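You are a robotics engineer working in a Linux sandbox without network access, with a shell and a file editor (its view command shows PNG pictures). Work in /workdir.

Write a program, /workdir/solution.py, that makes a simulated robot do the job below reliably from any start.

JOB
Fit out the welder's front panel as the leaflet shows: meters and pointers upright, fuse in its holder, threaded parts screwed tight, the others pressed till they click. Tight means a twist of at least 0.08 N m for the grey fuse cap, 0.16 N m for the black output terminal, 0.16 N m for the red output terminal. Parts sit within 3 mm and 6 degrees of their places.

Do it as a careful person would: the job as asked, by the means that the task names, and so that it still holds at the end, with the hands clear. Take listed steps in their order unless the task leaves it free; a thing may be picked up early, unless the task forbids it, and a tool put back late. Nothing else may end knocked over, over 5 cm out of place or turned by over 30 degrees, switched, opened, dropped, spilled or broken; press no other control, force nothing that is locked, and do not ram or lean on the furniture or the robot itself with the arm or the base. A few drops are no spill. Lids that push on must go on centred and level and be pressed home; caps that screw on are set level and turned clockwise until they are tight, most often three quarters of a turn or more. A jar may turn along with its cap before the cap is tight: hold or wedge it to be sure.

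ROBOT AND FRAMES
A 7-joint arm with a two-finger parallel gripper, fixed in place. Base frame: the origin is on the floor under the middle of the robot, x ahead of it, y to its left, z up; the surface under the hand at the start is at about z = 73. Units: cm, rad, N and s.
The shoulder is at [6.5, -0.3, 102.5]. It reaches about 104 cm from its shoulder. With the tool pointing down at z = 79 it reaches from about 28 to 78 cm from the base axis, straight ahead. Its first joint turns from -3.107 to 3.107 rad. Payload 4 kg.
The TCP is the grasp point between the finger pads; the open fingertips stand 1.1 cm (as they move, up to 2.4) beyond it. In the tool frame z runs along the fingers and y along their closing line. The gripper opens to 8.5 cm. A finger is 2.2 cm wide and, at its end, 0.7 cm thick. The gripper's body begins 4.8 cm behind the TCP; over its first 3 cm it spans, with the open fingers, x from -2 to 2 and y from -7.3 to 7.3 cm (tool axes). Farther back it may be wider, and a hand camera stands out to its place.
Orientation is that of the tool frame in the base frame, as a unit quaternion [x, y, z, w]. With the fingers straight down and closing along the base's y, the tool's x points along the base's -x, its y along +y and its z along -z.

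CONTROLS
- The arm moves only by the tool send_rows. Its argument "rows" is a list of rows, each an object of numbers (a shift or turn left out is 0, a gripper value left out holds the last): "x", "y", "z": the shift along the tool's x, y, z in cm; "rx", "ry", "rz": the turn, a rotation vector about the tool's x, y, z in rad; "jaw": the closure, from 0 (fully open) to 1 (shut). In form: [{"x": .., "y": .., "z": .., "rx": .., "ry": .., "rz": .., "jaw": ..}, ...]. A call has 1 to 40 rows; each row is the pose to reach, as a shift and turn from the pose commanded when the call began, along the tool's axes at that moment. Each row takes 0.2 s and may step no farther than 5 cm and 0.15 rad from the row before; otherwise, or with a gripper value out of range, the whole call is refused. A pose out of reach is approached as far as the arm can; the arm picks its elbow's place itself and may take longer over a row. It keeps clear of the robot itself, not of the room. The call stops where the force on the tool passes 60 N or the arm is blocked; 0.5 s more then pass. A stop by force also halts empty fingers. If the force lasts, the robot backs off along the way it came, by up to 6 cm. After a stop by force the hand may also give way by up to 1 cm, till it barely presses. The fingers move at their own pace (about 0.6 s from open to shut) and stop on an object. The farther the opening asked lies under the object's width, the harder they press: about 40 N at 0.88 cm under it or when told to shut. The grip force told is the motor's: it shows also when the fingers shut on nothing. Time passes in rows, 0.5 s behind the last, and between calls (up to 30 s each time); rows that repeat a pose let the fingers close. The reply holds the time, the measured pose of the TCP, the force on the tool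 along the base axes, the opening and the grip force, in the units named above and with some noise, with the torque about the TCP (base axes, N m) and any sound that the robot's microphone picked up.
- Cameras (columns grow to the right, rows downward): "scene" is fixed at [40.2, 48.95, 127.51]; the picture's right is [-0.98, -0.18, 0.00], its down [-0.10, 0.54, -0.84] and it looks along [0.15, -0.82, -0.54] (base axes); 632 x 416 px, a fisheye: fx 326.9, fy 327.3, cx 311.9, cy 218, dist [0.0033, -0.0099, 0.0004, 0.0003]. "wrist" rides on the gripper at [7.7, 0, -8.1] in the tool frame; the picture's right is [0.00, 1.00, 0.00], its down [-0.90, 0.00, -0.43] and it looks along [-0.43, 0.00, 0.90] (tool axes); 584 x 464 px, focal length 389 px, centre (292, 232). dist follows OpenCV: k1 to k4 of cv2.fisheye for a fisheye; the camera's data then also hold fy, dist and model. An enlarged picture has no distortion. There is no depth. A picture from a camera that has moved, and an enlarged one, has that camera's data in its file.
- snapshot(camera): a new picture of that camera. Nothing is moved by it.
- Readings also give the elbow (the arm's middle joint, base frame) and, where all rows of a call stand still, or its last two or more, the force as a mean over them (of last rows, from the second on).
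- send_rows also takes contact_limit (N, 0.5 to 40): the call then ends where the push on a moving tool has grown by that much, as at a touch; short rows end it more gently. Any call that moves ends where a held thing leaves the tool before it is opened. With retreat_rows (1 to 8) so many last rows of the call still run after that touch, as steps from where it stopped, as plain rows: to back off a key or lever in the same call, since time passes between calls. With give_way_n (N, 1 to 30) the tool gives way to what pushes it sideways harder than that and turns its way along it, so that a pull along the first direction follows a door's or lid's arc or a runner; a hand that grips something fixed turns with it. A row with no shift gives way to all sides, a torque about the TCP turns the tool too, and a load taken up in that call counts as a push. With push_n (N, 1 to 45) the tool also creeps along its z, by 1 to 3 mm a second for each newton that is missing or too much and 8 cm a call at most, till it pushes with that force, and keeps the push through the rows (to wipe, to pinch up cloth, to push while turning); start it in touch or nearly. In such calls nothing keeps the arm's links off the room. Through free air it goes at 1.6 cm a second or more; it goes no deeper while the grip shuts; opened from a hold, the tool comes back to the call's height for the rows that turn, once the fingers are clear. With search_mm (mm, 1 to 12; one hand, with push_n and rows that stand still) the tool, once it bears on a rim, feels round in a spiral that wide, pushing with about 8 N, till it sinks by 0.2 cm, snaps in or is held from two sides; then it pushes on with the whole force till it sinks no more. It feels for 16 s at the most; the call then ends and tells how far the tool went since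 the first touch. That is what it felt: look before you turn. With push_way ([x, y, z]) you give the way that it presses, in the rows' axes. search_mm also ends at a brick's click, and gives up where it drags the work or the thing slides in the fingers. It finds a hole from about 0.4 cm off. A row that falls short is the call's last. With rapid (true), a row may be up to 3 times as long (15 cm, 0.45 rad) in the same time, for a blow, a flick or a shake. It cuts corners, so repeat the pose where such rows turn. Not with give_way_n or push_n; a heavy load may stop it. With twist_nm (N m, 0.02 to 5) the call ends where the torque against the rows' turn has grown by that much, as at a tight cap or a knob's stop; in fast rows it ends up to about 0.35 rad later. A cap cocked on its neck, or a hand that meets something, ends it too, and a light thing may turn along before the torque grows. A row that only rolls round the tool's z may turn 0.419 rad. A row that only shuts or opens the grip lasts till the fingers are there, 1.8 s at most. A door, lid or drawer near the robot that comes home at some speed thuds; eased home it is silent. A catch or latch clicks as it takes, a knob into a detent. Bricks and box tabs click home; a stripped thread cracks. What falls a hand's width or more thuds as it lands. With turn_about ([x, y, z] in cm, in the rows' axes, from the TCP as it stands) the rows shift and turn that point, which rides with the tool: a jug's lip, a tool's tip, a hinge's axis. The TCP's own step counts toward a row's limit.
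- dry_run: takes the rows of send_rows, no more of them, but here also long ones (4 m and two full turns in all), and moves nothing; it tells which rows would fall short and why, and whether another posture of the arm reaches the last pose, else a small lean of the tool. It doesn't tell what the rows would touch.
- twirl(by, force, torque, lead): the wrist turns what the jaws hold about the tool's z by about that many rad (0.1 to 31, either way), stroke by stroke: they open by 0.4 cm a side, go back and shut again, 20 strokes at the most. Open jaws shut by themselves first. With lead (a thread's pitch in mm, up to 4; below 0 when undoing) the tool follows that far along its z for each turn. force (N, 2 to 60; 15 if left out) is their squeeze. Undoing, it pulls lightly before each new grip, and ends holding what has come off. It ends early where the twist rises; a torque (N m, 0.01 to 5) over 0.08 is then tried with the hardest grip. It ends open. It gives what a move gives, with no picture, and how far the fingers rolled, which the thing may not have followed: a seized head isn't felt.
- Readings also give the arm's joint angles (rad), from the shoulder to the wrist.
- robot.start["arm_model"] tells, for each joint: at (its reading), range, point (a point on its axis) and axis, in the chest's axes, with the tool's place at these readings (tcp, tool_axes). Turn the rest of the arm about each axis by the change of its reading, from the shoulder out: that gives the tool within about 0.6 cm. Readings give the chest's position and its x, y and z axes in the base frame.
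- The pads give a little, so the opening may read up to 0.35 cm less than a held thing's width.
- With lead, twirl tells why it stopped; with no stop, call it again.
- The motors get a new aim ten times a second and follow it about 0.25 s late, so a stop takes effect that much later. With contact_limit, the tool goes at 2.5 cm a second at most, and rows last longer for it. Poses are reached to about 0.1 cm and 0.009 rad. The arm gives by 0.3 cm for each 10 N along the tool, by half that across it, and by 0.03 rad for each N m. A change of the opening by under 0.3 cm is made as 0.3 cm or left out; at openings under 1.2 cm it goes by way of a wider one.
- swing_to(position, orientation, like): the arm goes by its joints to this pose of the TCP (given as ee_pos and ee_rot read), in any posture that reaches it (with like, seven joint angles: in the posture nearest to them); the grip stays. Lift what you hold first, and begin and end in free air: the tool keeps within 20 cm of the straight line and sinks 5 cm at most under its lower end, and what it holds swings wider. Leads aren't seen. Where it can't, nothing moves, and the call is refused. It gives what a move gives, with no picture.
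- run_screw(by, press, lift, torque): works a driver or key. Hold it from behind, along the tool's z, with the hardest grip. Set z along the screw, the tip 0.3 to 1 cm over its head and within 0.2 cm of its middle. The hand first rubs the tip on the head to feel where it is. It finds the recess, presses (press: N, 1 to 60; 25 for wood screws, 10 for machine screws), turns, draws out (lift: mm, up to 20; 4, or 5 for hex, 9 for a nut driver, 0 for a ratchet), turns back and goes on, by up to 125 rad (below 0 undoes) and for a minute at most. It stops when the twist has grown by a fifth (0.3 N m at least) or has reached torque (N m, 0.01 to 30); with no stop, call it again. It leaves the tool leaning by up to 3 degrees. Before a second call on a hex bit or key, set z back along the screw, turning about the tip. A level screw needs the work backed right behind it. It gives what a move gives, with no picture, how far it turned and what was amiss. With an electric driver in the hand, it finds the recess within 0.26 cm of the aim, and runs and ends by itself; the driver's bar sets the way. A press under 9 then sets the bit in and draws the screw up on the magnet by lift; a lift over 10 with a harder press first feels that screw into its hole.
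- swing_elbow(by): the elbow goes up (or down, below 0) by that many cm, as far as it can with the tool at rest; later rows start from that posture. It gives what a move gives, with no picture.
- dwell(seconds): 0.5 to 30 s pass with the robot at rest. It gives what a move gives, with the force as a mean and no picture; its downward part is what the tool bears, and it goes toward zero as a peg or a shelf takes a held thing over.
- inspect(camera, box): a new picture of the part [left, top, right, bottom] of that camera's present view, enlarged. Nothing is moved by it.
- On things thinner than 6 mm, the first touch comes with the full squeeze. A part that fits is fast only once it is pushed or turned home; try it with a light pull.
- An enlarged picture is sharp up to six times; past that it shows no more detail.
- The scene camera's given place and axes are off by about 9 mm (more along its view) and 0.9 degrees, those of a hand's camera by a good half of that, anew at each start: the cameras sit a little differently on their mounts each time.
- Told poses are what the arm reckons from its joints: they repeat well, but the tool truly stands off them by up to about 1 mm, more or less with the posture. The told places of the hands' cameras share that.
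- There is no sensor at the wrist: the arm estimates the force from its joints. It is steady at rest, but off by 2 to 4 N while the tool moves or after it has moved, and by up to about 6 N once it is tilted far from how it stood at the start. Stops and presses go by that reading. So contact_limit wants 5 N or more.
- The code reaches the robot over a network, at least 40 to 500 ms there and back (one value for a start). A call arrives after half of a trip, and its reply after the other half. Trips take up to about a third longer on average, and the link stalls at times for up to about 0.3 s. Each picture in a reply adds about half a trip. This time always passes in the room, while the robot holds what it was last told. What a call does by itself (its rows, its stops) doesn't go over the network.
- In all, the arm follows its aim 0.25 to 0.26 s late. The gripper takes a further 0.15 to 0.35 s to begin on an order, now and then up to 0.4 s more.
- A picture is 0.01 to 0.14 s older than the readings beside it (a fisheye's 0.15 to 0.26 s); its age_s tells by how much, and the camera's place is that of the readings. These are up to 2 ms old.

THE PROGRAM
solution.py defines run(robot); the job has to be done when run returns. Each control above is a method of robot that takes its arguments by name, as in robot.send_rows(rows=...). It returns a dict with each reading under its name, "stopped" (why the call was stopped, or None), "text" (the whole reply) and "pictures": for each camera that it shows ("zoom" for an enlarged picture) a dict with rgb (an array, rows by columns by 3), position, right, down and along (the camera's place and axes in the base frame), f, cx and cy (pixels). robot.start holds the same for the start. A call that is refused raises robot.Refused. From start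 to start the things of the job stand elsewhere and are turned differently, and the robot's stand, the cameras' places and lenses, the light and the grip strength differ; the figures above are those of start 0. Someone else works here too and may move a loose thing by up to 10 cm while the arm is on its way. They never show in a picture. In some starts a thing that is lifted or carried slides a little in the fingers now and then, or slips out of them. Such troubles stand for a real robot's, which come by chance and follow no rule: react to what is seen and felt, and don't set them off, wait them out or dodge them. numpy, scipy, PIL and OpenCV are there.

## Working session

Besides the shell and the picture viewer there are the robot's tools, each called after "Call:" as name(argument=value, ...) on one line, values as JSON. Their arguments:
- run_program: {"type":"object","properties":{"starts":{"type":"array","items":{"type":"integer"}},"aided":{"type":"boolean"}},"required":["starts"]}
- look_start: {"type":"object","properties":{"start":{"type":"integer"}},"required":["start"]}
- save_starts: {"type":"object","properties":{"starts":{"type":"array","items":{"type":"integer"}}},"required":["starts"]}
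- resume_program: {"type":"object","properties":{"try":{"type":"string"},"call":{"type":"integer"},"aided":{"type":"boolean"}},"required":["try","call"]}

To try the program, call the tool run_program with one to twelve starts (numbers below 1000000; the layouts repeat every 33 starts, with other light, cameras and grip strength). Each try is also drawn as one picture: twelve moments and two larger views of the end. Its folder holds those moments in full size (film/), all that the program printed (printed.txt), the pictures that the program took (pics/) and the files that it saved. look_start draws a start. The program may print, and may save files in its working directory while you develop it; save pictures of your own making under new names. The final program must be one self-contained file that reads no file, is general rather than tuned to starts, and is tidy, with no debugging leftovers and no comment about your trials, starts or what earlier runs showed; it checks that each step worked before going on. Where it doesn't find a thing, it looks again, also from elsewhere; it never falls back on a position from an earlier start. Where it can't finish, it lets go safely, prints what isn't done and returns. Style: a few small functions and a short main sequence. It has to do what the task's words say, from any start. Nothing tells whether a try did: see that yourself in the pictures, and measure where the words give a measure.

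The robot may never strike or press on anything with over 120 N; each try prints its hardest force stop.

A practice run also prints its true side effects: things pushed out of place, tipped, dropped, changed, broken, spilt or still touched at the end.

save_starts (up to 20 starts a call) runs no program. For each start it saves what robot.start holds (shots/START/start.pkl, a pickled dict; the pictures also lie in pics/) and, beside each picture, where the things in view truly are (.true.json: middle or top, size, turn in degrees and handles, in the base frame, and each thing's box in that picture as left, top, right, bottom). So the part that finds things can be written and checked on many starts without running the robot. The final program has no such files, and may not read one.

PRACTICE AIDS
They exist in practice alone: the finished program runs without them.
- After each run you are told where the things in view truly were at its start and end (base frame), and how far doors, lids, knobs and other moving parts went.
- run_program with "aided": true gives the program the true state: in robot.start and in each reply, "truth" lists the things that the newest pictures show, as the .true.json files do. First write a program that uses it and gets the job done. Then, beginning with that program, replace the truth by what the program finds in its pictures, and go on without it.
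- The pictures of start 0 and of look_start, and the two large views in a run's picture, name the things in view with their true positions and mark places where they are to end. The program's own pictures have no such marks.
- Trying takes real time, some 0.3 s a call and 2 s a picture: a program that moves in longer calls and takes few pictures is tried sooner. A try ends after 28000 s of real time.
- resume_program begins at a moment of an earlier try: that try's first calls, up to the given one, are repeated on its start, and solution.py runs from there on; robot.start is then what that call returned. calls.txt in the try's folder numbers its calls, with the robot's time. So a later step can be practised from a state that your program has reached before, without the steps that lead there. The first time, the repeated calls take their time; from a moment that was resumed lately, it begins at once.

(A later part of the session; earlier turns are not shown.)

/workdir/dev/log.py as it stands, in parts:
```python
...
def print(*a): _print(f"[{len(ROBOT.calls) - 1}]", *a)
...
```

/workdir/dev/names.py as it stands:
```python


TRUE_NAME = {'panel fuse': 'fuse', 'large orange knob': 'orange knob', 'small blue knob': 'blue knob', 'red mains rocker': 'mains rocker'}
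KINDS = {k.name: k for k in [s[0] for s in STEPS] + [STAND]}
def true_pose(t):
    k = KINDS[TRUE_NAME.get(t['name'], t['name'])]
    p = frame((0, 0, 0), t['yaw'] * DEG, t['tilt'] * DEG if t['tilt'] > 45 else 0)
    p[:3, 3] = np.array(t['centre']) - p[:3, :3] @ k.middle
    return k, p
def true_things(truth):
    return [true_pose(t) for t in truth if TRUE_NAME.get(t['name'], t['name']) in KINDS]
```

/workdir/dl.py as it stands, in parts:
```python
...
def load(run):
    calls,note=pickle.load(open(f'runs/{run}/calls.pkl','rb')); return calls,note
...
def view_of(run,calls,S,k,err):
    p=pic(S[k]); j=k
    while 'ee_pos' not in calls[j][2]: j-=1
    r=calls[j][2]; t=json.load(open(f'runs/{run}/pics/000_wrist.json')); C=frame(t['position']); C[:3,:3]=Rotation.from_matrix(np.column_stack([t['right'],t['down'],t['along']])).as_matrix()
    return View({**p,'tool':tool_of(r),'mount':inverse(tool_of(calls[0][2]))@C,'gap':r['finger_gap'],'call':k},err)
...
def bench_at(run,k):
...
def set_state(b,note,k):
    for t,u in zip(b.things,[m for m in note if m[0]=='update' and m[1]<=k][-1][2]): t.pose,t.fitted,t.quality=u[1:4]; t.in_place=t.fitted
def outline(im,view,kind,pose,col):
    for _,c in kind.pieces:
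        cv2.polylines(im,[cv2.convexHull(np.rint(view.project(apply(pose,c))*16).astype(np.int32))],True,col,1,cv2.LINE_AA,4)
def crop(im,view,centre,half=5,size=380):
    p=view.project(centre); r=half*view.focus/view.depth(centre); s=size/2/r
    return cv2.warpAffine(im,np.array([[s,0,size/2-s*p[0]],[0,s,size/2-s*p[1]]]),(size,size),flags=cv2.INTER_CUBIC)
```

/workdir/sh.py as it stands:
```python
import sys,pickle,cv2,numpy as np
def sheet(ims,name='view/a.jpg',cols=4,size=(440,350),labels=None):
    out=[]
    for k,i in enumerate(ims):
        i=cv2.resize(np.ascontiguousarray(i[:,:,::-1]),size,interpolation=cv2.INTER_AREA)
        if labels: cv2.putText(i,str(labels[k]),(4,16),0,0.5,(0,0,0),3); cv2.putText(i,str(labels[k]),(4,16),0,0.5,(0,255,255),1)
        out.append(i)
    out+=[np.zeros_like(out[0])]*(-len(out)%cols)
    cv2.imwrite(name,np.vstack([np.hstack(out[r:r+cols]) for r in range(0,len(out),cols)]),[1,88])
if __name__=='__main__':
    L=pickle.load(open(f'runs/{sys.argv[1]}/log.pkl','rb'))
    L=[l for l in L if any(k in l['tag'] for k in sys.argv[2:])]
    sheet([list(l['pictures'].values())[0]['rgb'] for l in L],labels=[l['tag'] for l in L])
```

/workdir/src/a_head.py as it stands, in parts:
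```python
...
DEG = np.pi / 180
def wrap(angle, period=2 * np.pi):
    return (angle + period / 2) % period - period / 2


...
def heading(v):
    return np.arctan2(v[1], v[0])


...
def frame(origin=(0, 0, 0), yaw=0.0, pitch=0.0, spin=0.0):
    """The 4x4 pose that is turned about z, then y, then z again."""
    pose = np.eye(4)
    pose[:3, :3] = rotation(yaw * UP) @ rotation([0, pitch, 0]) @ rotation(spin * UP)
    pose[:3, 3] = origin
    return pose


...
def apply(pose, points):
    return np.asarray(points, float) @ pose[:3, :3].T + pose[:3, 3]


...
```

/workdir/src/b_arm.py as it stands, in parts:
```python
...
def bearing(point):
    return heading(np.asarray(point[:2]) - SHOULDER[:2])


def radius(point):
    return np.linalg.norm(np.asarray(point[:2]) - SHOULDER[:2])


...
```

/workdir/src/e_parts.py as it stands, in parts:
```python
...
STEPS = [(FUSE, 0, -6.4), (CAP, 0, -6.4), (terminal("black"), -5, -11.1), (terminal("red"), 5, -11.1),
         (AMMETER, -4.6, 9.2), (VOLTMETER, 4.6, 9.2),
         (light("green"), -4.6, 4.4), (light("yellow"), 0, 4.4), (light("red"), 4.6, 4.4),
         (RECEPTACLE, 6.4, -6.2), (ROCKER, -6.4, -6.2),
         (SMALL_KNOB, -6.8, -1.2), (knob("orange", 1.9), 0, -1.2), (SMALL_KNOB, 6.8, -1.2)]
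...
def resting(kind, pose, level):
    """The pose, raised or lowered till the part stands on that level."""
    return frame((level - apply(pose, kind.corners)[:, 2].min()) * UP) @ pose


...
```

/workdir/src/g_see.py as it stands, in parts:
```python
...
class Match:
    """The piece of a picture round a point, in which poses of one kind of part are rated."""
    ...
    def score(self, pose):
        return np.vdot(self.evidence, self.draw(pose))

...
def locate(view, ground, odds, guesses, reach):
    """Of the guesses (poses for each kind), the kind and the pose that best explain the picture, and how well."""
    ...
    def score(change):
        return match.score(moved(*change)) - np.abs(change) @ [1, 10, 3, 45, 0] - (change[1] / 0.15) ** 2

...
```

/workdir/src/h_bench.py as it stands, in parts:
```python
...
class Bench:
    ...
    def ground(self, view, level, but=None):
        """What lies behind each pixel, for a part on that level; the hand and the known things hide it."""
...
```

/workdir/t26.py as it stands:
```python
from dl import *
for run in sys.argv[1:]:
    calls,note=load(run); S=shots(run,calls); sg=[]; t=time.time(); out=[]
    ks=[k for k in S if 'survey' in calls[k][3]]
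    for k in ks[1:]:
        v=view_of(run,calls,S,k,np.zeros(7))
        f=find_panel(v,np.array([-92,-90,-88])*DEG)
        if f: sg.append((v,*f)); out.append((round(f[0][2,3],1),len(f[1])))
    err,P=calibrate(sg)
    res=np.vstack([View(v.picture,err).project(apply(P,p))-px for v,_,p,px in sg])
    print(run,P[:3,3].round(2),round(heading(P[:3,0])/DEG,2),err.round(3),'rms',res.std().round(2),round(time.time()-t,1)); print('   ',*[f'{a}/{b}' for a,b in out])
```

```bash
cd /workdir; export OMP_NUM_THREADS=1; sed -i "s/        f=find_panel(v,np.array(\[-92,-90,-88\])\*DEG)/        y=([heading(m[2][0][1][:3,0]) for m in note if m[0]=='calibrate']+[-90*DEG])[0]; f=find_panel(v,y+np.array([-2,0,2])*DEG)/" t26.py; python3 t26.py 018_start{5,6,8,10} 017_start{3,7,22,29}
```

```text
018_start5 [48.05 30.46 77.01] -44.93 [-0.08   0.084 -0.096 -0.002  0.006 -0.006  0.   ] rms 0.31 2.0
    76.8/34 76.9/39 76.8/38 76.8/38 76.9/39 76.8/39
018_start6 [65.51 17.48 76.96] -90.09 [-0.657 -0.392  0.916  0.006  0.01   0.002  0.   ] rms 0.25 2.1
    78.0/39 77.8/38 78.1/35 78.1/38 77.9/39 78.0/39
018_start8 [55.52  7.5  76.99] -89.98 [ 0.342 -0.267  0.233 -0.02  -0.004 -0.    -0.   ] rms 0.33 1.9
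    76.8/32 77.3/38 76.8/37 77.0/39 77.2/38 77.1/39
018_start10 [55.13 23.33 76.97] -45.08 [ 0.026  0.799  0.462 -0.003  0.003  0.005 -0.   ] rms 0.3 1.5
    77.4/35 77.5/38 77.0/38 77.0/39 77.5/39 77.3/39
017_start3 [ 48.1  -30.37  76.95] -135.04 [-0.175  0.139  1.146 -0.009 -0.003  0.004 -0.   ] rms 0.25 1.4
    77.9/34 78.2/39 77.8/39 77.8/39 78.1/39 78.0/39
017_start7 [55.44  2.52 76.92] -89.91 [-0.442  0.077 -0.039  0.001 -0.001  0.008 -0.   ] rms 0.28 1.5
    76.9/29 76.9/39 76.9/38 76.9/39 76.9/39 76.9/39
017_start22 [62.24 16.3  76.97] -44.88 [ 0.25   0.512 -0.226 -0.006 -0.006  0.     0.   ] rms 0.22 1.5
    76.7/39 76.8/38 76.4/38 76.4/39 76.7/39 76.6/39
017_start29 [65.52  7.49 77.  ] -90.09 [ 0.092  0.657  0.518  0.002 -0.005  0.001  0.   ] rms 0.24 1.8
    77.4/38 77.6/38 77.5/38 77.3/38 77.2/39 77.5/39 77.4/39
```

```bash
cd /workdir; export OMP_NUM_THREADS=1; python3 tr.py 018_start5 305 326 q | cut -c1-190; python3 t18.py 018_start5 320 6
```

```text
305 take t866 [20.36 42.31 77.03] y45 t0 g4.40 Fz0  q[0.8 0.9 -0.7 1.8 -2.3 -0.8 2.0] T[20.4 42.3 74.3] -141 0 
307 set_gap t869 [20.36 42.31 77.01] y45 t-0 g2.75 Fz0  q[0.8 0.9 -0.7 1.8 -2.3 -0.8 2.0] T[20.4 42.3 74.3] -142 0 
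308 lift t870 [20.4 42.23 84.25] y45 t-0 g2.75 Fz-1  q[0.7 0.7 -0.8 1.8 -2.5 -0.9 2.1] T[20.5 42.3 81.5] -142 0 
309 line_up t874 [48.25 21.63 84.08] y45 t0 g2.75 Fz-2  q[-0.1 0.8 -0.9 1.7 -2.4 -1.0 2.8] T[48.3 21.6 81.4] -142 0 
311 line_up t876 [48.24 21.61 84.21] y45 t0 g2.75 Fz-2  q[-0.1 0.8 -0.9 1.7 -2.4 -1.0 2.8] T[48.3 21.6 81.5] -142 0 
312 insert t878 [48.21 21.66 81.38] y45 t0 g2.75 Fz-1  q[-0.0 0.9 -0.9 1.7 -2.3 -1.0 2.8] T[48.3 21.7 78.7] -142 0 
313 set_gap t879 [48.23 21.66 81.4] y45 t0 g2.75 Fz-1  q[-0.0 0.9 -0.9 1.7 -2.3 -1.0 2.8] T[48.3 21.7 78.7] -142 0 
314 press t886 [48.15 21.47 79.51] y46 t1 g2.75 Fz-1 went: [-0.11 -0.15 -1.49] heard: snap stop 2: it sank and bears again o q[-0.0 0.9 -0.9 1.7 -2.3 -0.9 2.8] T[48.2 21.5 76.9] -142 0 
315 wait t887 [48.15 21.47 79.51] y46 t1 g2.75 Fz-3  q[-0.0 0.9 -0.9 1.7 -2.3 -0.9 2.8] T[48.2 21.5 76.9] -142 0 
316 set_gap t889 [48.16 21.47 79.52] y46 t1 g3.52 Fz-1  q[-0.0 0.9 -0.9 1.7 -2.3 -0.9 2.8] T[48.2 21.5 76.9] -142 0 
317 let_go t891 [48.16 21.43 87.51] y46 t1 g3.52 Fz-1  q[-0.1 0.8 -1.0 1.7 -2.4 -1.1 2.9] T[48.2 21.5 76.9] -142 0 
   grip [24.18 45.13 77.15] [212.   0.] 3.2 None
319 raise_elbow t894 [48.17 21.39 87.47] y46 t1 g3.52 Fz-2  q[0.0 0.7 -0.7 1.7 -2.6 -1.0 3.0] T[24.3 45.2 74.5] 122 0 
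320 aim_at t896 [39.69 29.6 86.68] y103 t0 g8.53 Fz-0 out of reach approached as far as q[0.1 1.6 -2.1 1.8 -1.6 -2.1 3.1] T[24.3 45.2 74.5] 122 0 
   grip [24.18 45.13 77.15] [212.   0.] 3.2 None
321 raise_elbow t898 [39.68 29.61 86.69] y103 t0 g8.53 Fz-1  q[0.1 1.6 -2.1 1.8 -1.6 -2.0 3.1] T[24.3 45.2 74.5] 122 0 
322 aim_at t899 [39.46 29.72 86.65] y104 t0 g8.53 Fz-1 out of reach approached as far as q[0.1 1.6 -2.1 1.8 -1.6 -2.0 3.1] T[24.3 45.2 74.5] 122 0 
   grip [24.18 45.13 77.15] [212.   0.] 3.2 None
323 raise_elbow t900 [39.45 29.73 86.65] y104 t0 g8.53 Fz-1  q[0.1 1.6 -2.1 1.8 -1.6 -2.0 3.1] T[24.3 45.2 74.5] 122 0 
324 aim_at t901 [39.1 29.85 86.68] y104 t0 g8.53 Fz-0 out of reach approached as far as q[0.1 1.6 -2.1 1.8 -1.6 -2.0 3.1] T[24.3 45.2 74.5] 122 0 
   grip [24.18 45.13 77.15] [212.   0.] 3.2 None
325 raise_elbow t902 [39.11 29.84 86.68] y104 t0 g8.53 Fz-0  q[0.1 1.6 -2.1 1.8 -1.6 -2.0 3.1] T[24.3 45.2 74.5] 122 0 
326 aim_at t903 [38.96 29.87 86.56] y104 t0 g8.53 Fz-0 out of reach approached as far as q[0.1 1.6 -2.1 1.8 -1.6 -2.0 3.1] T[24.3 45.2 74.5] 122 0 
   grip [24.18 45.13 77.15] [212.   0.] 3.2 None
[[-0.53 -0.85  0.   24.18]
 [ 0.85 -0.53  0.   45.13]
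 [ 0.    0.    1.   73.  ]
 [ 0.    0.    0.    1.  ]] 0.0 0.0 bearing 68.05934931697462 48.65018055393751
0.06 [24.2 45.1 77.2] [32.  0.] 4.8 None True True [0.0, 0.0, 0.0, 0.0] 0.05
0.1 [24.2 45.1 77.2] [-58.   0.] 4.1 None True True [0.0, 0.0, 0.0, 0.0] 0.18
0.21 [24.2 45.1 77.2] [122.   0.] 4.1 None True True [0.0, 0.0, 0.0, 0.0] 0.08
0.37 [24.2 45.1 77.2] [212.   0.] 4.8 None True True [0.0, 0.0, 0.0, 0.0] 0.2
0.81 [23.8 44.9 77.2] [32.  0.] 4.8 None True True [0.0, 0.0, 0.0, 0.0] 0.05
0.81 [24.6 45.4 77.2] [32.  0.] 4.8 None True True [0.0, 0.0, 0.0, 0.0] 0.05
```

```bash
cd /workdir; export OMP_NUM_THREADS=1; cat > t28.py <<'E'
"postures that are not natural"
from dl import *
for run in sys.argv[1:]:
    calls,note=load(run); was=True; q3=0
    for i,c in enumerate(calls):
        if 'joint angles' not in c[2]: continue
        q=np.array(c[2]['joint angles']); nat=q[5]>0 and abs(q[4])<1.8 and abs(q[2])<1.2
        if nat!=was and i>3:
            R=Rotation.from_quat(c[2]['ee_rot']).as_matrix(); p=np.array(c[2]['ee_pos'])
            print(run,i,c[3][:60],q.round(1),p.round(0),'turn',round(wrap(heading(R[:,1])+np.pi/2-bearing(p))/DEG),'tilt',round(np.arctan2(R[2,0],-R[2,2])/DEG))
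        was=nat
E
python3 t28.py $(cd runs; ls -d 017* 018*)
```

```text
017_start22 216 green pilot light|travel<set_down [-1.3  1.7 -1.4  1.6  0.8  0.7  1.1] [ 64. -10.  80.] turn 62 tilt 60
017_start22 222 green pilot light|raise_elbow<travel<aim_at<take [-0.9  1.1 -0.2  1.6 -1.1  1.   2.5] [ 59. -16.  80.] turn 68 tilt 60
017_start22 294 red pilot light|travel<set_down [-0.4  1.6 -1.4  2.   0.9  0.6  1. ] [33. 37. 80.] turn 62 tilt 60
017_start22 300 red pilot light|raise_elbow<travel<aim_at<take [-0.   1.  -0.3  1.9 -1.   0.9  2.8] [36. 31. 80.] turn 70 tilt 59
017_start29 203 yellow pilot light|travel<set_down [ 1.9  1.5  1.3  1.7 -0.5  0.6 -1.3] [49. 38. 80.] turn -62 tilt 60
017_start29 208 yellow pilot light|let_go<set_down [ 1.9  1.3  0.9  1.6  0.2  0.7 -2. ] [42. 40. 79.] turn -68 tilt 60
017_start29 277 remote receptacle|travel<set_down [ 1.5  1.5  1.2  1.5 -0.3  0.6 -1.4] [62. 28. 80.] turn -61 tilt 60
017_start29 283 remote receptacle|raise_elbow<travel<aim_at<take [ 1.1  1.1  0.1  1.5  1.2  1.1 -2.5] [56. 32. 80.] turn -67 tilt 60
017_start29 346 remote receptacle|travel<set_down [ 1.6  1.4  1.2  1.5 -0.4  0.6 -1.2] [57. 36. 80.] turn -61 tilt 54
017_start29 352 remote receptacle|raise_elbow<travel<aim_at<take [ 1.3  1.   0.2  1.5  1.   1.  -2.3] [51. 38. 81.] turn -67 tilt 54
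017_start3 266 green pilot light|travel<set_down [-2.1  1.6 -1.3  1.4  0.5  0.7  1.3] [ 34. -55.  80.] turn 61 tilt 60
017_start3 272 green pilot light|raise_elbow<travel<aim_at<take [-1.8  1.1 -0.1  1.5 -1.1  1.1  2.5] [ 27. -55.  80.] turn 67 tilt 60
017_start3 329 yellow pilot light|travel<set_down [ 1.2  1.5  1.3  1.8 -0.5  0.5 -1.2] [60.  1. 80.] turn -62 tilt 60
017_start3 335 yellow pilot light|raise_elbow<travel<aim_at<take [ 0.8  1.   0.2  1.7  1.1  1.  -2.6] [56.  7. 80.] turn -68 tilt 60
017_start7 60 fuse|take [ 0.8  0.8 -0.   2.   1.9  0.5  0.5] [51. 32. 76.] turn 148 tilt -36
017_start7 63 fuse|lift<set_down [0.9 0.7 0.  2.  1.5 0.4 0.9] [50. 32. 83.] turn 148 tilt -36
018_start2 32 |survey [-0.5  0.9 -1.4  1.3  0.6  1.5  1.2] [54. 13. 99.] turn 99 tilt 15
018_start2 35 fuse|raise_elbow<travel<aim_at<take [-0.1  0.6 -0.4  1.3 -0.   1.3  1.8] [54. 13. 99.] turn 99 tilt 15
018_start2 267 red pilot light|travel<set_down [ 1.8  1.5  1.3  1.6 -0.5  0.6 -1.2] [51. 36. 80.] turn -61 tilt 60
018_start2 272 red pilot light|let_go<set_down [ 1.9  1.4  1.1  1.6 -0.1  0.7 -1.6] [45. 38. 80.] turn -68 tilt 60
018_start4 34 |survey [-0.4  1.  -1.3  1.1  0.7  1.6  1.3] [60. 13. 99.] turn 99 tilt 15
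018_start4 37 fuse|raise_elbow<travel<aim_at<take [ 0.   0.7 -0.2  1.1 -0.2  1.4  1.9] [60. 13. 99.] turn 99 tilt 15
018_start4 174 green pilot light|travel<set_down [-1.2  1.4 -1.2  1.6  0.4  0.5  1.2] [65. -9. 83.] turn 57 tilt 57
018_start4 181 green pilot light|raise_elbow<travel<aim_at<take [-0.8  1.1 -0.2  1.6 -1.1  1.1  2.5] [ 60. -14.  80.] turn 68 tilt 60
018_start4 223 yellow pilot light|travel<set_down [ 1.8  1.5  1.3  1.5 -0.4  0.6 -1.3] [51. 41. 80.] turn -62 tilt 60
018_start4 228 yellow pilot light|let_go<set_down [ 1.9  1.4  1.1  1.5 -0.1  0.7 -1.7] [45. 43. 80.] turn -67 tilt 60
018_start5 277 red pilot light|travel<set_down [ 1.9  1.   0.1  1.7 -1.8 -1.   0.5] [19. 52. 80.] turn -61 tilt 59
018_start8 239 yellow pilot light|travel<set_down [ 1.7  1.5  1.3  1.6 -0.5  0.6 -1.3] [54. 33. 80.] turn -61 tilt 60
018_start8 245 yellow pilot light|raise_elbow<travel<aim_at<take [ 1.4  1.1  0.3  1.6  1.   1.  -2.5] [48. 36. 80.] turn -68 tilt 61
018_start8 283 red pilot light|set_gap<pinch<take [ 0.6  0.9 -0.1  1.9  1.8  0.5  0.7] [58. 28. 76.] turn 150 tilt -36
018_start8 284 red pilot light|lift<set_down [ 0.6  0.7 -0.1  1.9  1.5  0.5  1.1] [58. 28. 83.] turn 150 tilt -36
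018_start9 32 |survey [-0.6  0.8 -1.2  1.4  0.5  1.4  1.3] [54.  9. 99.] turn 99 tilt 15
```

```bash
cd /workdir; export OMP_NUM_THREADS=1; python3 tr.py 018_start6 100 135 q | cut -c1-170; cat t20.py; python3 - <<'E'
import json,glob,numpy as np
for s in range(33):
    T={}
    for f in glob.glob(f'shots/{s}/pics/*.true.json')+glob.glob(f'shots/{s}/*.true.json'):
        d=json.load(open(f)); 
        for t in (d if isinstance(d,list) else d.get('things',[])): T[t['name']]=t
    if s==0: print(list(T))
    l=T.get('panel leaflet'); print(s,l and (l['centre'],l['yaw']),end=' | ')
E
```

```text
100 line_up t340 [54.38 12.53 84.43] y45 t1 g3.79 Fz0  q[0.1 0.7 -0.2 1.6 0.2 0.9 0.4] T[54.4 12.6 81.8] 131 1 
101 insert t342 [54.42 12.44 81.51] y45 t1 g3.79 Fz1  q[0.1 0.7 -0.2 1.6 0.2 0.8 0.4] T[54.4 12.5 79.0] 131 1 
102 insert t344 [54.38 12.44 80.99] y45 t1 g3.79 Fz-0 stop 5: the force on the tool chan q[0.1 0.7 -0.2 1.6 0.2 0.8 0.4] T[54.4 12.5 78.4] 131 1 
103 wait t346 [54.38 12.44 81.0] y45 t1 g3.79 Fz-0  q[0.1 0.7 -0.2 1.6 0.2 0.8 0.4] T[54.4 12.5 78.4] 131 1 
104 press t355 [54.34 12.43 80.15] y45 t2 g3.79 Fz1 went: [-0.03 -0.02 -0.04] stop 2: it sank and bears again o q[0.1 0.7 -0.2 1.7 0.2 0.7 0.4] T[54.4 12.5 77.6] 131 0 
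105 wait t356 [54.34 12.43 80.16] y45 t2 g3.79 Fz1  q[0.1 0.7 -0.2 1.7 0.2 0.7 0.4] T[54.4 12.5 77.6] 131 0 
106 set_gap t357 [54.35 12.43 80.16] y45 t2 g5.60 Fz0  q[0.1 0.7 -0.2 1.7 0.2 0.7 0.4] T[54.4 12.5 77.6] 131 0 
107 screw_tight t358 [54.39 12.45 80.15] y45 t0 g5.60 Fz2  q[0.1 0.7 -0.2 1.6 0.2 0.8 0.4] T[54.4 12.5 77.6] 131 0 
108 screw_tight t359 [54.37 12.46 80.15] y45 t0 g5.60 Fz2  q[0.1 0.7 -0.2 1.6 0.2 0.8 0.4] T[54.4 12.5 77.6] 131 0 
109 screw_tight t425 [54.43 12.48 79.56] y174 t-0 g5.68 Fz0 fingers rolled: 16.581 q[0.7 0.9 0.8 1.7 -0.8 0.9 -2.8] T[54.4 12.5 77.1] -100 0 
110 screw_tight t452 [54.41 12.56 79.54] y-79 t-0 g5.64 Fz0 fingers rolled: 2.077 stopped: the twist at the wrist ro q[0.5 0.8 0.4 1.7 -0.4 0.8 -1.3] T[54.4 12.5 77.0] 13
111 let_go t453 [54.38 12.47 87.59] y-79 t-0 g5.64 Fz0  q[0.5 0.6 0.4 1.6 -0.3 1.0 -1.4] T[54.4 12.5 77.0] 133 0 
   grip [70.15 38.19 76.62] [-17.  20.] 5.55 20
113 raise_elbow t455 [54.42 12.48 87.56] y-79 t-0 g5.64 Fz0  q[0.4 0.6 0.2 1.6 -0.1 1.0 -1.5] T[70.4 38.2 74.5] 73 0 
114 aim_at t459 [67.37 39.06 84.09] y-17 t20 g8.53 Fz0  q[0.7 1.1 0.1 0.8 0.2 1.1 -1.1] T[70.4 38.2 74.5] 73 0 
   grip [70.06 38.23 76.62] [-17.  20.] 5.55 20
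116 take t462 [68.34 38.79 81.32] y-17 t20 g7.13 Fz-0  q[0.7 1.1 0.1 0.8 0.2 1.0 -1.1] T[70.4 38.2 74.5] 73 0 
117 take t464 [69.98 38.15 76.56] y-17 t20 g7.13 Fz0  q[0.7 1.2 0.1 0.8 0.2 1.0 -1.1] T[70.4 38.2 74.5] 73 0 
119 set_gap t466 [69.97 38.25 76.6] y-17 t20 g5.60 Fz1  q[0.7 1.2 0.1 0.8 0.2 1.0 -1.1] T[70.4 38.1 74.5] 73 0 
120 lift t468 [69.94 38.2 83.76] y-17 t20 g5.60 Fz0  q[0.7 1.1 0.1 0.8 0.2 1.1 -1.0] T[70.4 38.1 81.6] 73 0 
121 set_down t472 [47.72 44.67 80.62] y47 t20 g5.60 Fz-1  q[0.7 0.8 -0.3 1.6 0.5 0.4 -0.4] T[48.0 45.0 78.5] 136 0 
122 set_down t473 [47.72 44.77 78.5] y47 t20 g5.60 Fz1  q[0.7 0.8 -0.2 1.6 0.5 0.4 -0.4] T[48.0 45.1 76.4] 137 0 
123 set_down t476 [47.73 44.76 76.6] y47 t20 g5.60 Fz1 stop 10: the force on the tool cha q[0.7 0.9 -0.2 1.6 0.5 0.3 -0.4] T[48.0 45.1 74.5] 137 0 
124 wait t477 [47.71 44.68 76.61] y47 t20 g5.60 Fz1  q[0.7 0.9 -0.2 1.6 0.5 0.3 -0.4] T[48.0 45.0 74.5] 137 0 
125 set_gap t478 [47.72 44.68 76.62] y47 t20 g7.24 Fz1  q[0.7 0.9 -0.2 1.6 0.5 0.3 -0.4] T[48.0 45.0 74.5] 137 0 
126 let_go t480 [45.81 42.66 84.1] y47 t20 g7.24 Fz-0  q[0.6 0.7 -0.3 1.7 0.4 0.5 -0.4] T[48.0 45.0 74.5] 137 0 
   grip [48.01 45.   77.04] [47.  0.] 5.55 0.0
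127 aim_at t481 [47.96 45.01 84.96] y47 t-0 g8.53 Fz0  q[0.7 0.9 -0.2 1.1 0.2 1.2 -0.1] T[48.0 45.0 74.5] 137 0 
   grip [47.98 45.03 77.04] [46.  0.] 5.55 0.0
129 take t485 [47.99 45.06 82.0] y46 t-0 g7.13 Fz0  q[0.7 0.9 -0.2 1.1 0.2 1.1 -0.1] T[48.0 45.0 74.5] 137 0 
130 take t488 [47.94 44.99 77.03] y46 t-0 g7.13 Fz1  q[0.7 1.0 -0.2 1.2 0.2 1.0 -0.1] T[48.0 45.0 74.5] 137 0 
132 set_gap t490 [47.94 45.03 77.09] y46 t-0 g5.60 Fz1  q[0.7 1.0 -0.2 1.2 0.2 1.0 -0.1] T[47.9 45.1 74.5] 137 0 
133 lift t491 [47.92 45.01 84.3] y46 t-0 g5.60 Fz-0  q[0.7 0.9 -0.2 1.1 0.2 1.1 -0.1] T[47.9 45.0 81.7] 137 0 
134 set_down t494 [48.05 45.0 81.11] y47 t0 g5.60 Fz0  q[0.7 1.0 -0.2 1.1 0.2 1.1 -0.1] T[48.1 45.0 78.5] 137 0 
135 set_down t495 [48.09 45.01 79.0] y47 t0 g5.60 Fz1  q[0.7 1.0 -0.2 1.1 0.2 1.0 -0.1] T[48.1 45.1 76.4] 137 0 
"room at each place for each closing direction"
from dl import *
panel=frame([55,0,77],-np.pi/2); things=[]
for kind,*pl in STEPS:
    rel=Relief([apply(panel,c) for c in FIXTURE]+[apply(t.pose,c) for t in things for _,c in t.kind.pieces])
    tg=panel@frame((*pl,kind.seat)); p=Part(kind,pl,tg); out=''
    for a in range(0,180,15):
        pose,w=grip_pose(p,a*DEG,0,0); c=rel.crowding(np.vstack([hand_at(pose,g) for g in (w,w+.8)]+[hand_at(backed_off(pose,d),w+.8) for d in (2,5)])); out+=f'{c:5.2f} '
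    print(f'{kind.name:22}',out); things.append(p)
['panel fuse', 'square ammeter', 'round voltmeter', 'green pilot light', 'yellow pilot light', 'red pilot light', 'large orange knob', 'small blue knob', 'red mains rocker', 'remote receptacle', 'grey fuse cap', 'black output terminal', 'red output terminal', 'fuse stand']
0 None | 1 None | 2 None | 3 None | 4 None | 5 None | 6 None | 7 ([85.4, -2.7, 86.3], -91.0) | 8 None | 9 None | 10 None | 11 None | 12 ([80.8, 10.1, 86.3], -85.0) | 13 None | 14 ([83.6, 8.1, 86.3], -93.0) | 15 None | 16 None | 17 None | 18 None | 19 None | 20 ([78.6, -6.6, 86.3], -89.0) | 21 None | 22 None | 23 None | 24 None | 25 None | 26 None | 27 None | 28 None | 29 None | 30 None | 31 None | 32 None | 
```

```bash
cd /workdir; export OMP_NUM_THREADS=1; cat > t29.py <<'E'
"panel pose for each layout from the fuse stand"
from dl import *
def layout(s):
    T={}
    for f in glob.glob(f'shots/{s}/pics/*.true.json')+glob.glob(f'shots/{s}/*.true.json'):
        d=json.load(open(f))
        for t in (d if isinstance(d,list) else d.get('things',[])): T[t['name']+str(np.round(t['centre'][:2]))]=t
    return list(T.values())
if __name__=='__main__':
  for s in range(33):
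    T=layout(s); st=[t for t in T if t['name']=='fuse stand']
    if not st: print(s,'no stand',len(T)); continue
    st=st[0]; P=frame([*st['centre'][:2],77],st['yaw']*DEG)@frame([20,13.5,0])
    r=[radius(apply(P,[x,y,0])) for k,x,y in STEPS]
    print(s,P[:2,3].round(1),st['yaw'],'far',np.round(sorted(r)[-5:],1),'near',round(min(r),1),len(T))
E
python3 t29.py
```

```text
0 [50.5 12.5] -90.0 far [49.5 50.5 51.8 54.3 56.4] near 34.2 15
1 [55.5  2.5] -90.0 far [53.9 54.  54.4 58.7 59.1] near 38.5 15
2 no stand 13
3 no stand 14
4 no stand 14
5 [48.1 30.4] -45.0 far [55.8 56.3 57.1 60.6 61.8] near 40.3 15
6 no stand 14
7 no stand 15
8 [55.5  7.5] -90.0 far [54.  54.4 55.2 58.8 59.9] near 38.5 15
9 no stand 13
10 [55.2 23.3] -45.0 far [57.3 58.6 60.2 62.  64.7] near 42.3 15
11 [55.1 37.5] -45.0 far [65.7 66.1 66.9 70.5 71.6] near 50.2 15
12 no stand 15
13 [60.5  2.5] -90.0 far [58.9 59.  59.3 63.7 64.1] near 43.5 13
14 [55.5 17.5] -90.0 far [55.4 56.7 58.3 60.1 62.7] near 40.4 16
15 [65.5  2.5] -90.0 far [63.9 63.9 64.3 68.7 69.1] near 48.5 15
16 [55.5 17.5] -90.0 far [55.4 56.7 58.3 60.1 62.7] near 40.4 15
17 [55.5 27.5] -90.0 far [59.2 60.5 62.7 63.  66.9] near 44.5 15
18 [26.9 51.6] -45.0 far [58.2 59.7 61.6 62.8 65.9] near 43.5 14
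19 no stand 13
20 [50.5  2.5] -90.0 far [48.9 49.  49.4 53.7 54.2] near 33.5 16
21 [65.5  7.5] -90.0 far [64.  64.3 65.  68.8 69.8] near 48.5 15
22 [62.2 16.3] -45.0 far [61.1 62.4 64.6 64.9 68.8] near 46.4 15
23 [ 48.1 -30.4] -135.0 far [55.8 56.3 57.1 60.6 61.8] near 40.3 13
24 [33.9 44.5] -45.0 far [56.  56.8 57.9 60.8 62.6] near 40.7 15
25 no stand 13
26 [55.5 12.5] -90.0 far [54.5 55.3 56.5 59.2 61.1] near 39.1 15
27 [55.5 12.5] -90.0 far [54.5 55.3 56.5 59.2 61.1] near 39.1 15
28 [55.2 30.4] -45.0 far [61.3 62.1 63.3 66.1 67.9] near 45.9 15
29 no stand 14
30 no stand 14
31 [55.5  2.5] -90.0 far [53.9 54.  54.4 58.7 59.1] near 38.5 15
32 [60.5 17.5] -90.0 far [60.3 61.4 62.9 65.  67.4] near 45.2 15
```

```bash
cd /workdir; export OMP_NUM_THREADS=1; python3 tr.py 018_start10 255 292 q | cut -c1-175;  python3 tr.py 018_start10 360 382 | cut -c1-175
```

```text
   grip [29.47 38.86 76.99] [45.  0.] 2.8 None
256 take t714 [29.48 38.84 82.03] y45 t-0 g4.39 Fz0  q[0.8 0.7 -0.3 1.8 0.2 0.7 -0.4] T[29.5 38.9 74.3] 58 0 
257 take t716 [29.49 38.81 77.02] y45 t-0 g4.39 Fz0  q[0.9 0.7 -0.2 1.8 0.3 0.6 -0.5] T[29.5 38.9 74.3] 58 0 
259 set_gap t718 [29.53 38.8 77.07] y45 t0 g2.76 Fz-0  q[0.9 0.7 -0.2 1.8 0.3 0.6 -0.5] T[29.5 38.8 74.3] 58 0 
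260 lift t719 [29.55 38.81 84.32] y45 t0 g2.39 Fz-2 stop 3: the held thing left the to q[0.8 0.6 -0.3 1.8 0.2 0.8 -0.4] T[33.0 34.4 74.4] 22 179 
261 wait t720 [29.54 38.81 84.32] y45 t0 g2.39 Fz-2  q[0.8 0.6 -0.3 1.8 0.2 0.8 -0.4] T[33.4 33.9 74.3] 22 180 
262 search t722 [27.78 35.81 94.36] y59 t26 g8.51 Fz2  q[0.7 0.2 -0.4 2.2 0.2 0.4 -0.2] T[33.4 33.9 74.3] 22 180 
   grip [33.8  34.65 75.75] [ 60. -36.] 2.8 54
264 aim_at t726 [36.09 38.75 82.13] y60 t-36 g8.51 Fz-1  q[0.9 1.2 -0.3 0.8 0.2 1.8 -0.0] T[33.4 33.9 74.3] 22 180 
   grip [33.81 34.72 75.75] [ 60. -36.] 2.8 54
266 take t729 [35.24 37.26 79.82] y60 t-36 g4.39 Fz-1  q[0.8 1.2 -0.3 1.0 0.2 1.7 -0.0] T[33.4 33.9 74.3] 22 180 
267 take t732 [33.78 34.71 75.75] y60 t-36 g4.39 Fz-1  q[0.8 1.1 -0.3 1.1 0.3 1.5 -0.1] T[33.4 33.9 74.3] 22 180 
269 set_gap t733 [33.82 34.73 75.78] y60 t-36 g2.76 Fz-1  q[0.8 1.1 -0.3 1.1 0.3 1.5 -0.1] T[33.3 33.9 74.3] 22 180 
270 lift t734 [33.86 34.73 82.98] y60 t-36 g2.76 Fz-2  q[0.8 1.0 -0.3 1.1 0.2 1.7 -0.0] T[33.4 33.9 81.5] 22 180 
271 lift t737 [33.87 34.75 83.06] y60 t-36 g2.76 Fz-1  q[0.8 1.0 -0.3 1.1 0.2 1.7 -0.0] T[33.4 33.9 81.6] 22 180 
272 recover t742 [33.82 34.74 75.76] y60 t-36 g2.76 Fz1 stop 3: the force on the tool chan q[0.8 1.2 -0.2 1.1 0.2 1.5 -0.0] T[33.3 33.9 74.3] 22 180 
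273 set_gap t743 [33.82 34.74 75.75] y60 t-36 g3.75 Fz1  q[0.8 1.2 -0.2 1.1 0.2 1.5 -0.0]  
274 let_go t744 [36.2 38.8 82.21] y60 t-36 g3.75 Fz-1  q[0.9 1.2 -0.2 0.8 0.2 1.8 -0.0]  
   grip [33.81 34.73 75.71] [ 60. -36.] 2.8 54
275 aim_at t746 [36.21 38.83 82.17] y60 t-36 g8.51 Fz-1  q[0.9 1.2 -0.2 0.8 0.2 1.8 -0.0]  
   grip [33.77 34.72 75.75] [ 60. -36.] 2.8 54
277 take t749 [35.25 37.31 79.78] y60 t-36 g4.39 Fz0  q[0.9 1.2 -0.2 0.9 0.2 1.7 -0.0]  
278 take t751 [33.79 34.71 75.77] y60 t-36 g4.39 Fz-0  q[0.8 1.2 -0.2 1.1 0.2 1.5 -0.0]  
280 set_gap t753 [33.79 34.73 75.78] y60 t-36 g2.76 Fz-1  q[0.8 1.2 -0.2 1.1 0.2 1.5 -0.0] T[33.3 34.0 74.3] 22 180 
281 lift t755 [33.82 34.72 82.99] y60 t-36 g2.76 Fz-2  q[0.8 1.0 -0.2 1.1 0.2 1.7 -0.0] T[33.4 33.9 81.5] 22 180 
282 lift t756 [33.8 34.73 83.07] y60 t-36 g2.76 Fz-1  q[0.8 1.0 -0.2 1.1 0.2 1.7 -0.0] T[33.3 33.9 81.6] 22 180 
283 recover t761 [33.81 34.69 75.78] y60 t-36 g2.76 Fz-0 stop 3: the force on the tool chan q[0.8 1.1 -0.2 1.1 0.2 1.5 -0.0] T[33.4 33.9 74.3] 22 180 
284 set_gap t763 [33.81 34.69 75.77] y60 t-36 g3.75 Fz-1  q[0.8 1.1 -0.2 1.1 0.2 1.5 -0.0] T[33.4 33.9 74.3] 22 180 
285 let_go t764 [36.16 38.83 82.19] y60 t-36 g3.75 Fz-2  q[0.9 1.2 -0.2 0.8 0.2 1.8 0.0] T[33.4 33.9 74.3] 22 180 
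   grip [33.8  34.67 75.74] [ 60. -36.] 2.8 54
286 aim_at t765 [36.13 38.72 82.21] y60 t-36 g8.51 Fz-1  q[0.9 1.2 -0.2 0.8 0.2 1.8 -0.0] T[33.4 33.9 74.3] 22 180 
   grip [33.89 34.84 75.75] [ 60. -36.] 2.8 54
288 take t768 [35.34 37.35 79.81] y60 t-36 g4.44 Fz-1  q[0.9 1.2 -0.2 0.9 0.2 1.7 -0.0] T[33.4 33.9 74.3] 22 180 
289 take t770 [33.89 34.81 75.74] y60 t-36 g4.44 Fz0  q[0.8 1.1 -0.2 1.1 0.2 1.5 -0.0] T[33.4 33.9 74.3] 22 180 
291 set_gap t772 [33.86 34.85 75.77] y60 t-36 g2.76 Fz0  q[0.8 1.1 -0.2 1.1 0.2 1.5 -0.0] T[33.3 33.9 74.3] 23 180 
292 lift t773 [33.81 34.88 82.95] y60 t-36 g2.76 Fz-1  q[0.8 1.0 -0.2 1.1 0.2 1.7 -0.0] T[33.3 34.0 81.5] 23 180 
360 recover t896 [33.61 34.95 75.76] y60 t-36 g2.76 Fz0 stop 3: the force on the tool chan T[33.1 34.2 74.3] 24 180 
361 set_gap t898 [33.61 34.94 75.76] y60 t-36 g3.75 Fz-0  T[33.1 34.2 74.3] 24 180 
362 let_go t899 [35.91 39.0 82.25] y60 t-36 g3.75 Fz-1  T[33.1 34.2 74.3] 24 180 
   grip [33.62 34.96 75.74] [ 60. -36.] 2.81 54
363 aim_at t901 [35.92 38.98 82.23] y60 t-36 g8.49 Fz-1  T[33.1 34.2 74.3] 24 180 
   grip [33.51 34.94 75.75] [ 60. -36.] 2.81 54
365 take t904 [34.96 37.52 79.76] y60 t-36 g4.49 Fz-0  T[33.1 34.2 74.3] 24 180 
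366 take t907 [33.56 34.89 75.7] y60 t-36 g4.49 Fz0  T[33.1 34.2 74.3] 24 180 
368 set_gap t908 [33.55 34.91 75.74] y60 t-36 g2.76 Fz0  T[33.1 34.2 74.3] 24 180 
369 lift t910 [33.54 34.9 82.96] y60 t-36 g2.48 Fz-2 stop 3: the held thing left the to T[33.0 36.3 74.4] 1 177 
370 wait t911 [33.54 34.9 82.95] y60 t-36 g2.48 Fz-2  T[33.0 36.1 74.3] 1 180 
371 search t914 [31.37 32.12 94.44] y52 t26 g8.51 Fz-0  T[33.0 36.1 74.3] 1 180 
   grip [32.93 36.06 76.99] [60.  0.] 2.8 None
373 aim_at t916 [32.9 35.98 84.95] y60 t0 g8.51 Fz-0  T[33.0 36.1 74.3] 1 180 
   grip [33.16 36.51 76.99] [60.  0.] 2.8 None
375 take t919 [33.17 36.55 81.97] y60 t0 g4.39 Fz1  T[33.0 36.1 74.3] 1 180 
376 take t921 [33.16 36.55 76.95] y60 t0 g4.39 Fz-0  T[33.0 36.1 74.3] 1 180 
378 set_gap t923 [33.17 36.57 76.99] y60 t0 g2.39 Fz-0  T[33.0 36.1 74.3] 1 180 
379 set_gap t924 [33.17 36.57 76.99] y60 t0 g2.12 Fz-0  T[32.9 36.1 74.3] 1 180 
380 set_gap t926 [33.16 36.57 76.99] y60 t0 g1.96 Fz-0  T[32.9 36.1 74.3] 1 180 
381 set_gap t927 [33.16 36.57 76.99] y60 t0 g2.97 Fz-0  T[32.9 36.1 74.3] 1 180 
382 let_go t928 [33.17 36.59 84.97] y60 t0 g2.97 Fz-0  T[32.9 36.1 74.3] 1 180 
```

```bash
cd /workdir; export OMP_NUM_THREADS=1; cat t19.py; cat > t30.py <<'E'
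from dl import *
run=sys.argv[1]; b,calls,note,S,err=bench_at(run,int(sys.argv[3])); part=b.things[int(sys.argv[2])]; ims=[]
for k in map(int,sys.argv[3:]):
    set_state(b,note,k); v=view_of(run,calls,S,k,err); kind=part.kind; c=part.centre
    ims.append(crop(v.rgb,v,c,3.5,300))
    g=b.ground(v,73,part)
    for pitch in (0,np.pi):
        p=resting(kind,frame(c-apply(frame(pitch=pitch),kind.middle),0,pitch),73)
        _,pose,q=locate(v,g,b.odds,{kind:[p]},1.0)
        m=Match(v,g,b.odds,kind,apply(pose,kind.middle),0.7,finest=20); print(k,round(pitch/DEG),pose[:2,3].round(2),'q',round(q,2),'score',round(m.score(pose),1))
        im=v.rgb.copy(); outline(im,v,kind,pose,(255,0,0)); ims.append(crop(im,v,c,3.5,300))
sheet(ims,cols=6,size=(300,300))
E
python3 t30.py 018_start10 9 262 265 276 372 374 254
```

```text
"t19.py run partindex calls... : logged pose over the picture"
from dl import *
run=sys.argv[1]; n=int(sys.argv[2]); calls,note,S,err,panel=recal(run); ims=[]; labs=[]
for k in map(int,sys.argv[3:]):
    v=view_of(run,calls,S,k,err); u=[m for m in note if m[0]=='update' and m[1]<=k][-1][2][n]; kind=(STEPS+[(STAND,)])[n][0]; im=v.rgb.copy()
    if u[1] is not None: outline(im,v,kind,u[1],(255,0,255)); im=crop(im,v,apply(u[1],kind.middle))
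    ims.append(im); labs.append(f'{k} q{u[3]:.2f} '+(f'{heading(u[1][:3,2])/DEG:.0f} {lean(u[1])/DEG:.0f}' if u[1] is not None else ''))
sheet(ims,labels=labs,cols=4,size=(380,380))Traceback (most recent call last):
  File "/workdir/t30.py", line 4, in <module>
    set_state(b,note,k); v=view_of(run,calls,S,k,err); kind=part.kind; c=part.centre
                           ~~~~~~~^^^^^^^^^^^^^^^^^^^
  File "/workdir/dl.py", line 16, in view_of
    p=pic(S[k]); j=k
          ~^^^
KeyError: 262
```

```bash
cd /workdir; export OMP_NUM_THREADS=1; python3 t30.py 018_start10 9 263 265 276 372 374 255
```

```text
263 0 [33.16 34.16] q 0.58 score 26.3
263 180 [33.39 33.95] q 0.79 score 29.4
265 0 [34.32 35.7 ] q 0.26 score 12.1
265 180 [33.49 34.15] q 0.42 score 13.5
276 0 [34.34 35.67] q 0.28 score 12.8
276 180 [33.45 34.15] q 0.41 score 13.5
372 0 [32.93 36.09] q 0.7 score 28.9
372 180 [32.96 36.12] q 0.76 score 28.4
374 0 [33.16 36.48] q 0.56 score 27.2
374 180 [32.93 36.11] q 0.66 score 25.0
255 0 [29.47 38.83] q 0.74 score 36.0
255 180 [29.21 38.6 ] q 0.63 score 23.2
```

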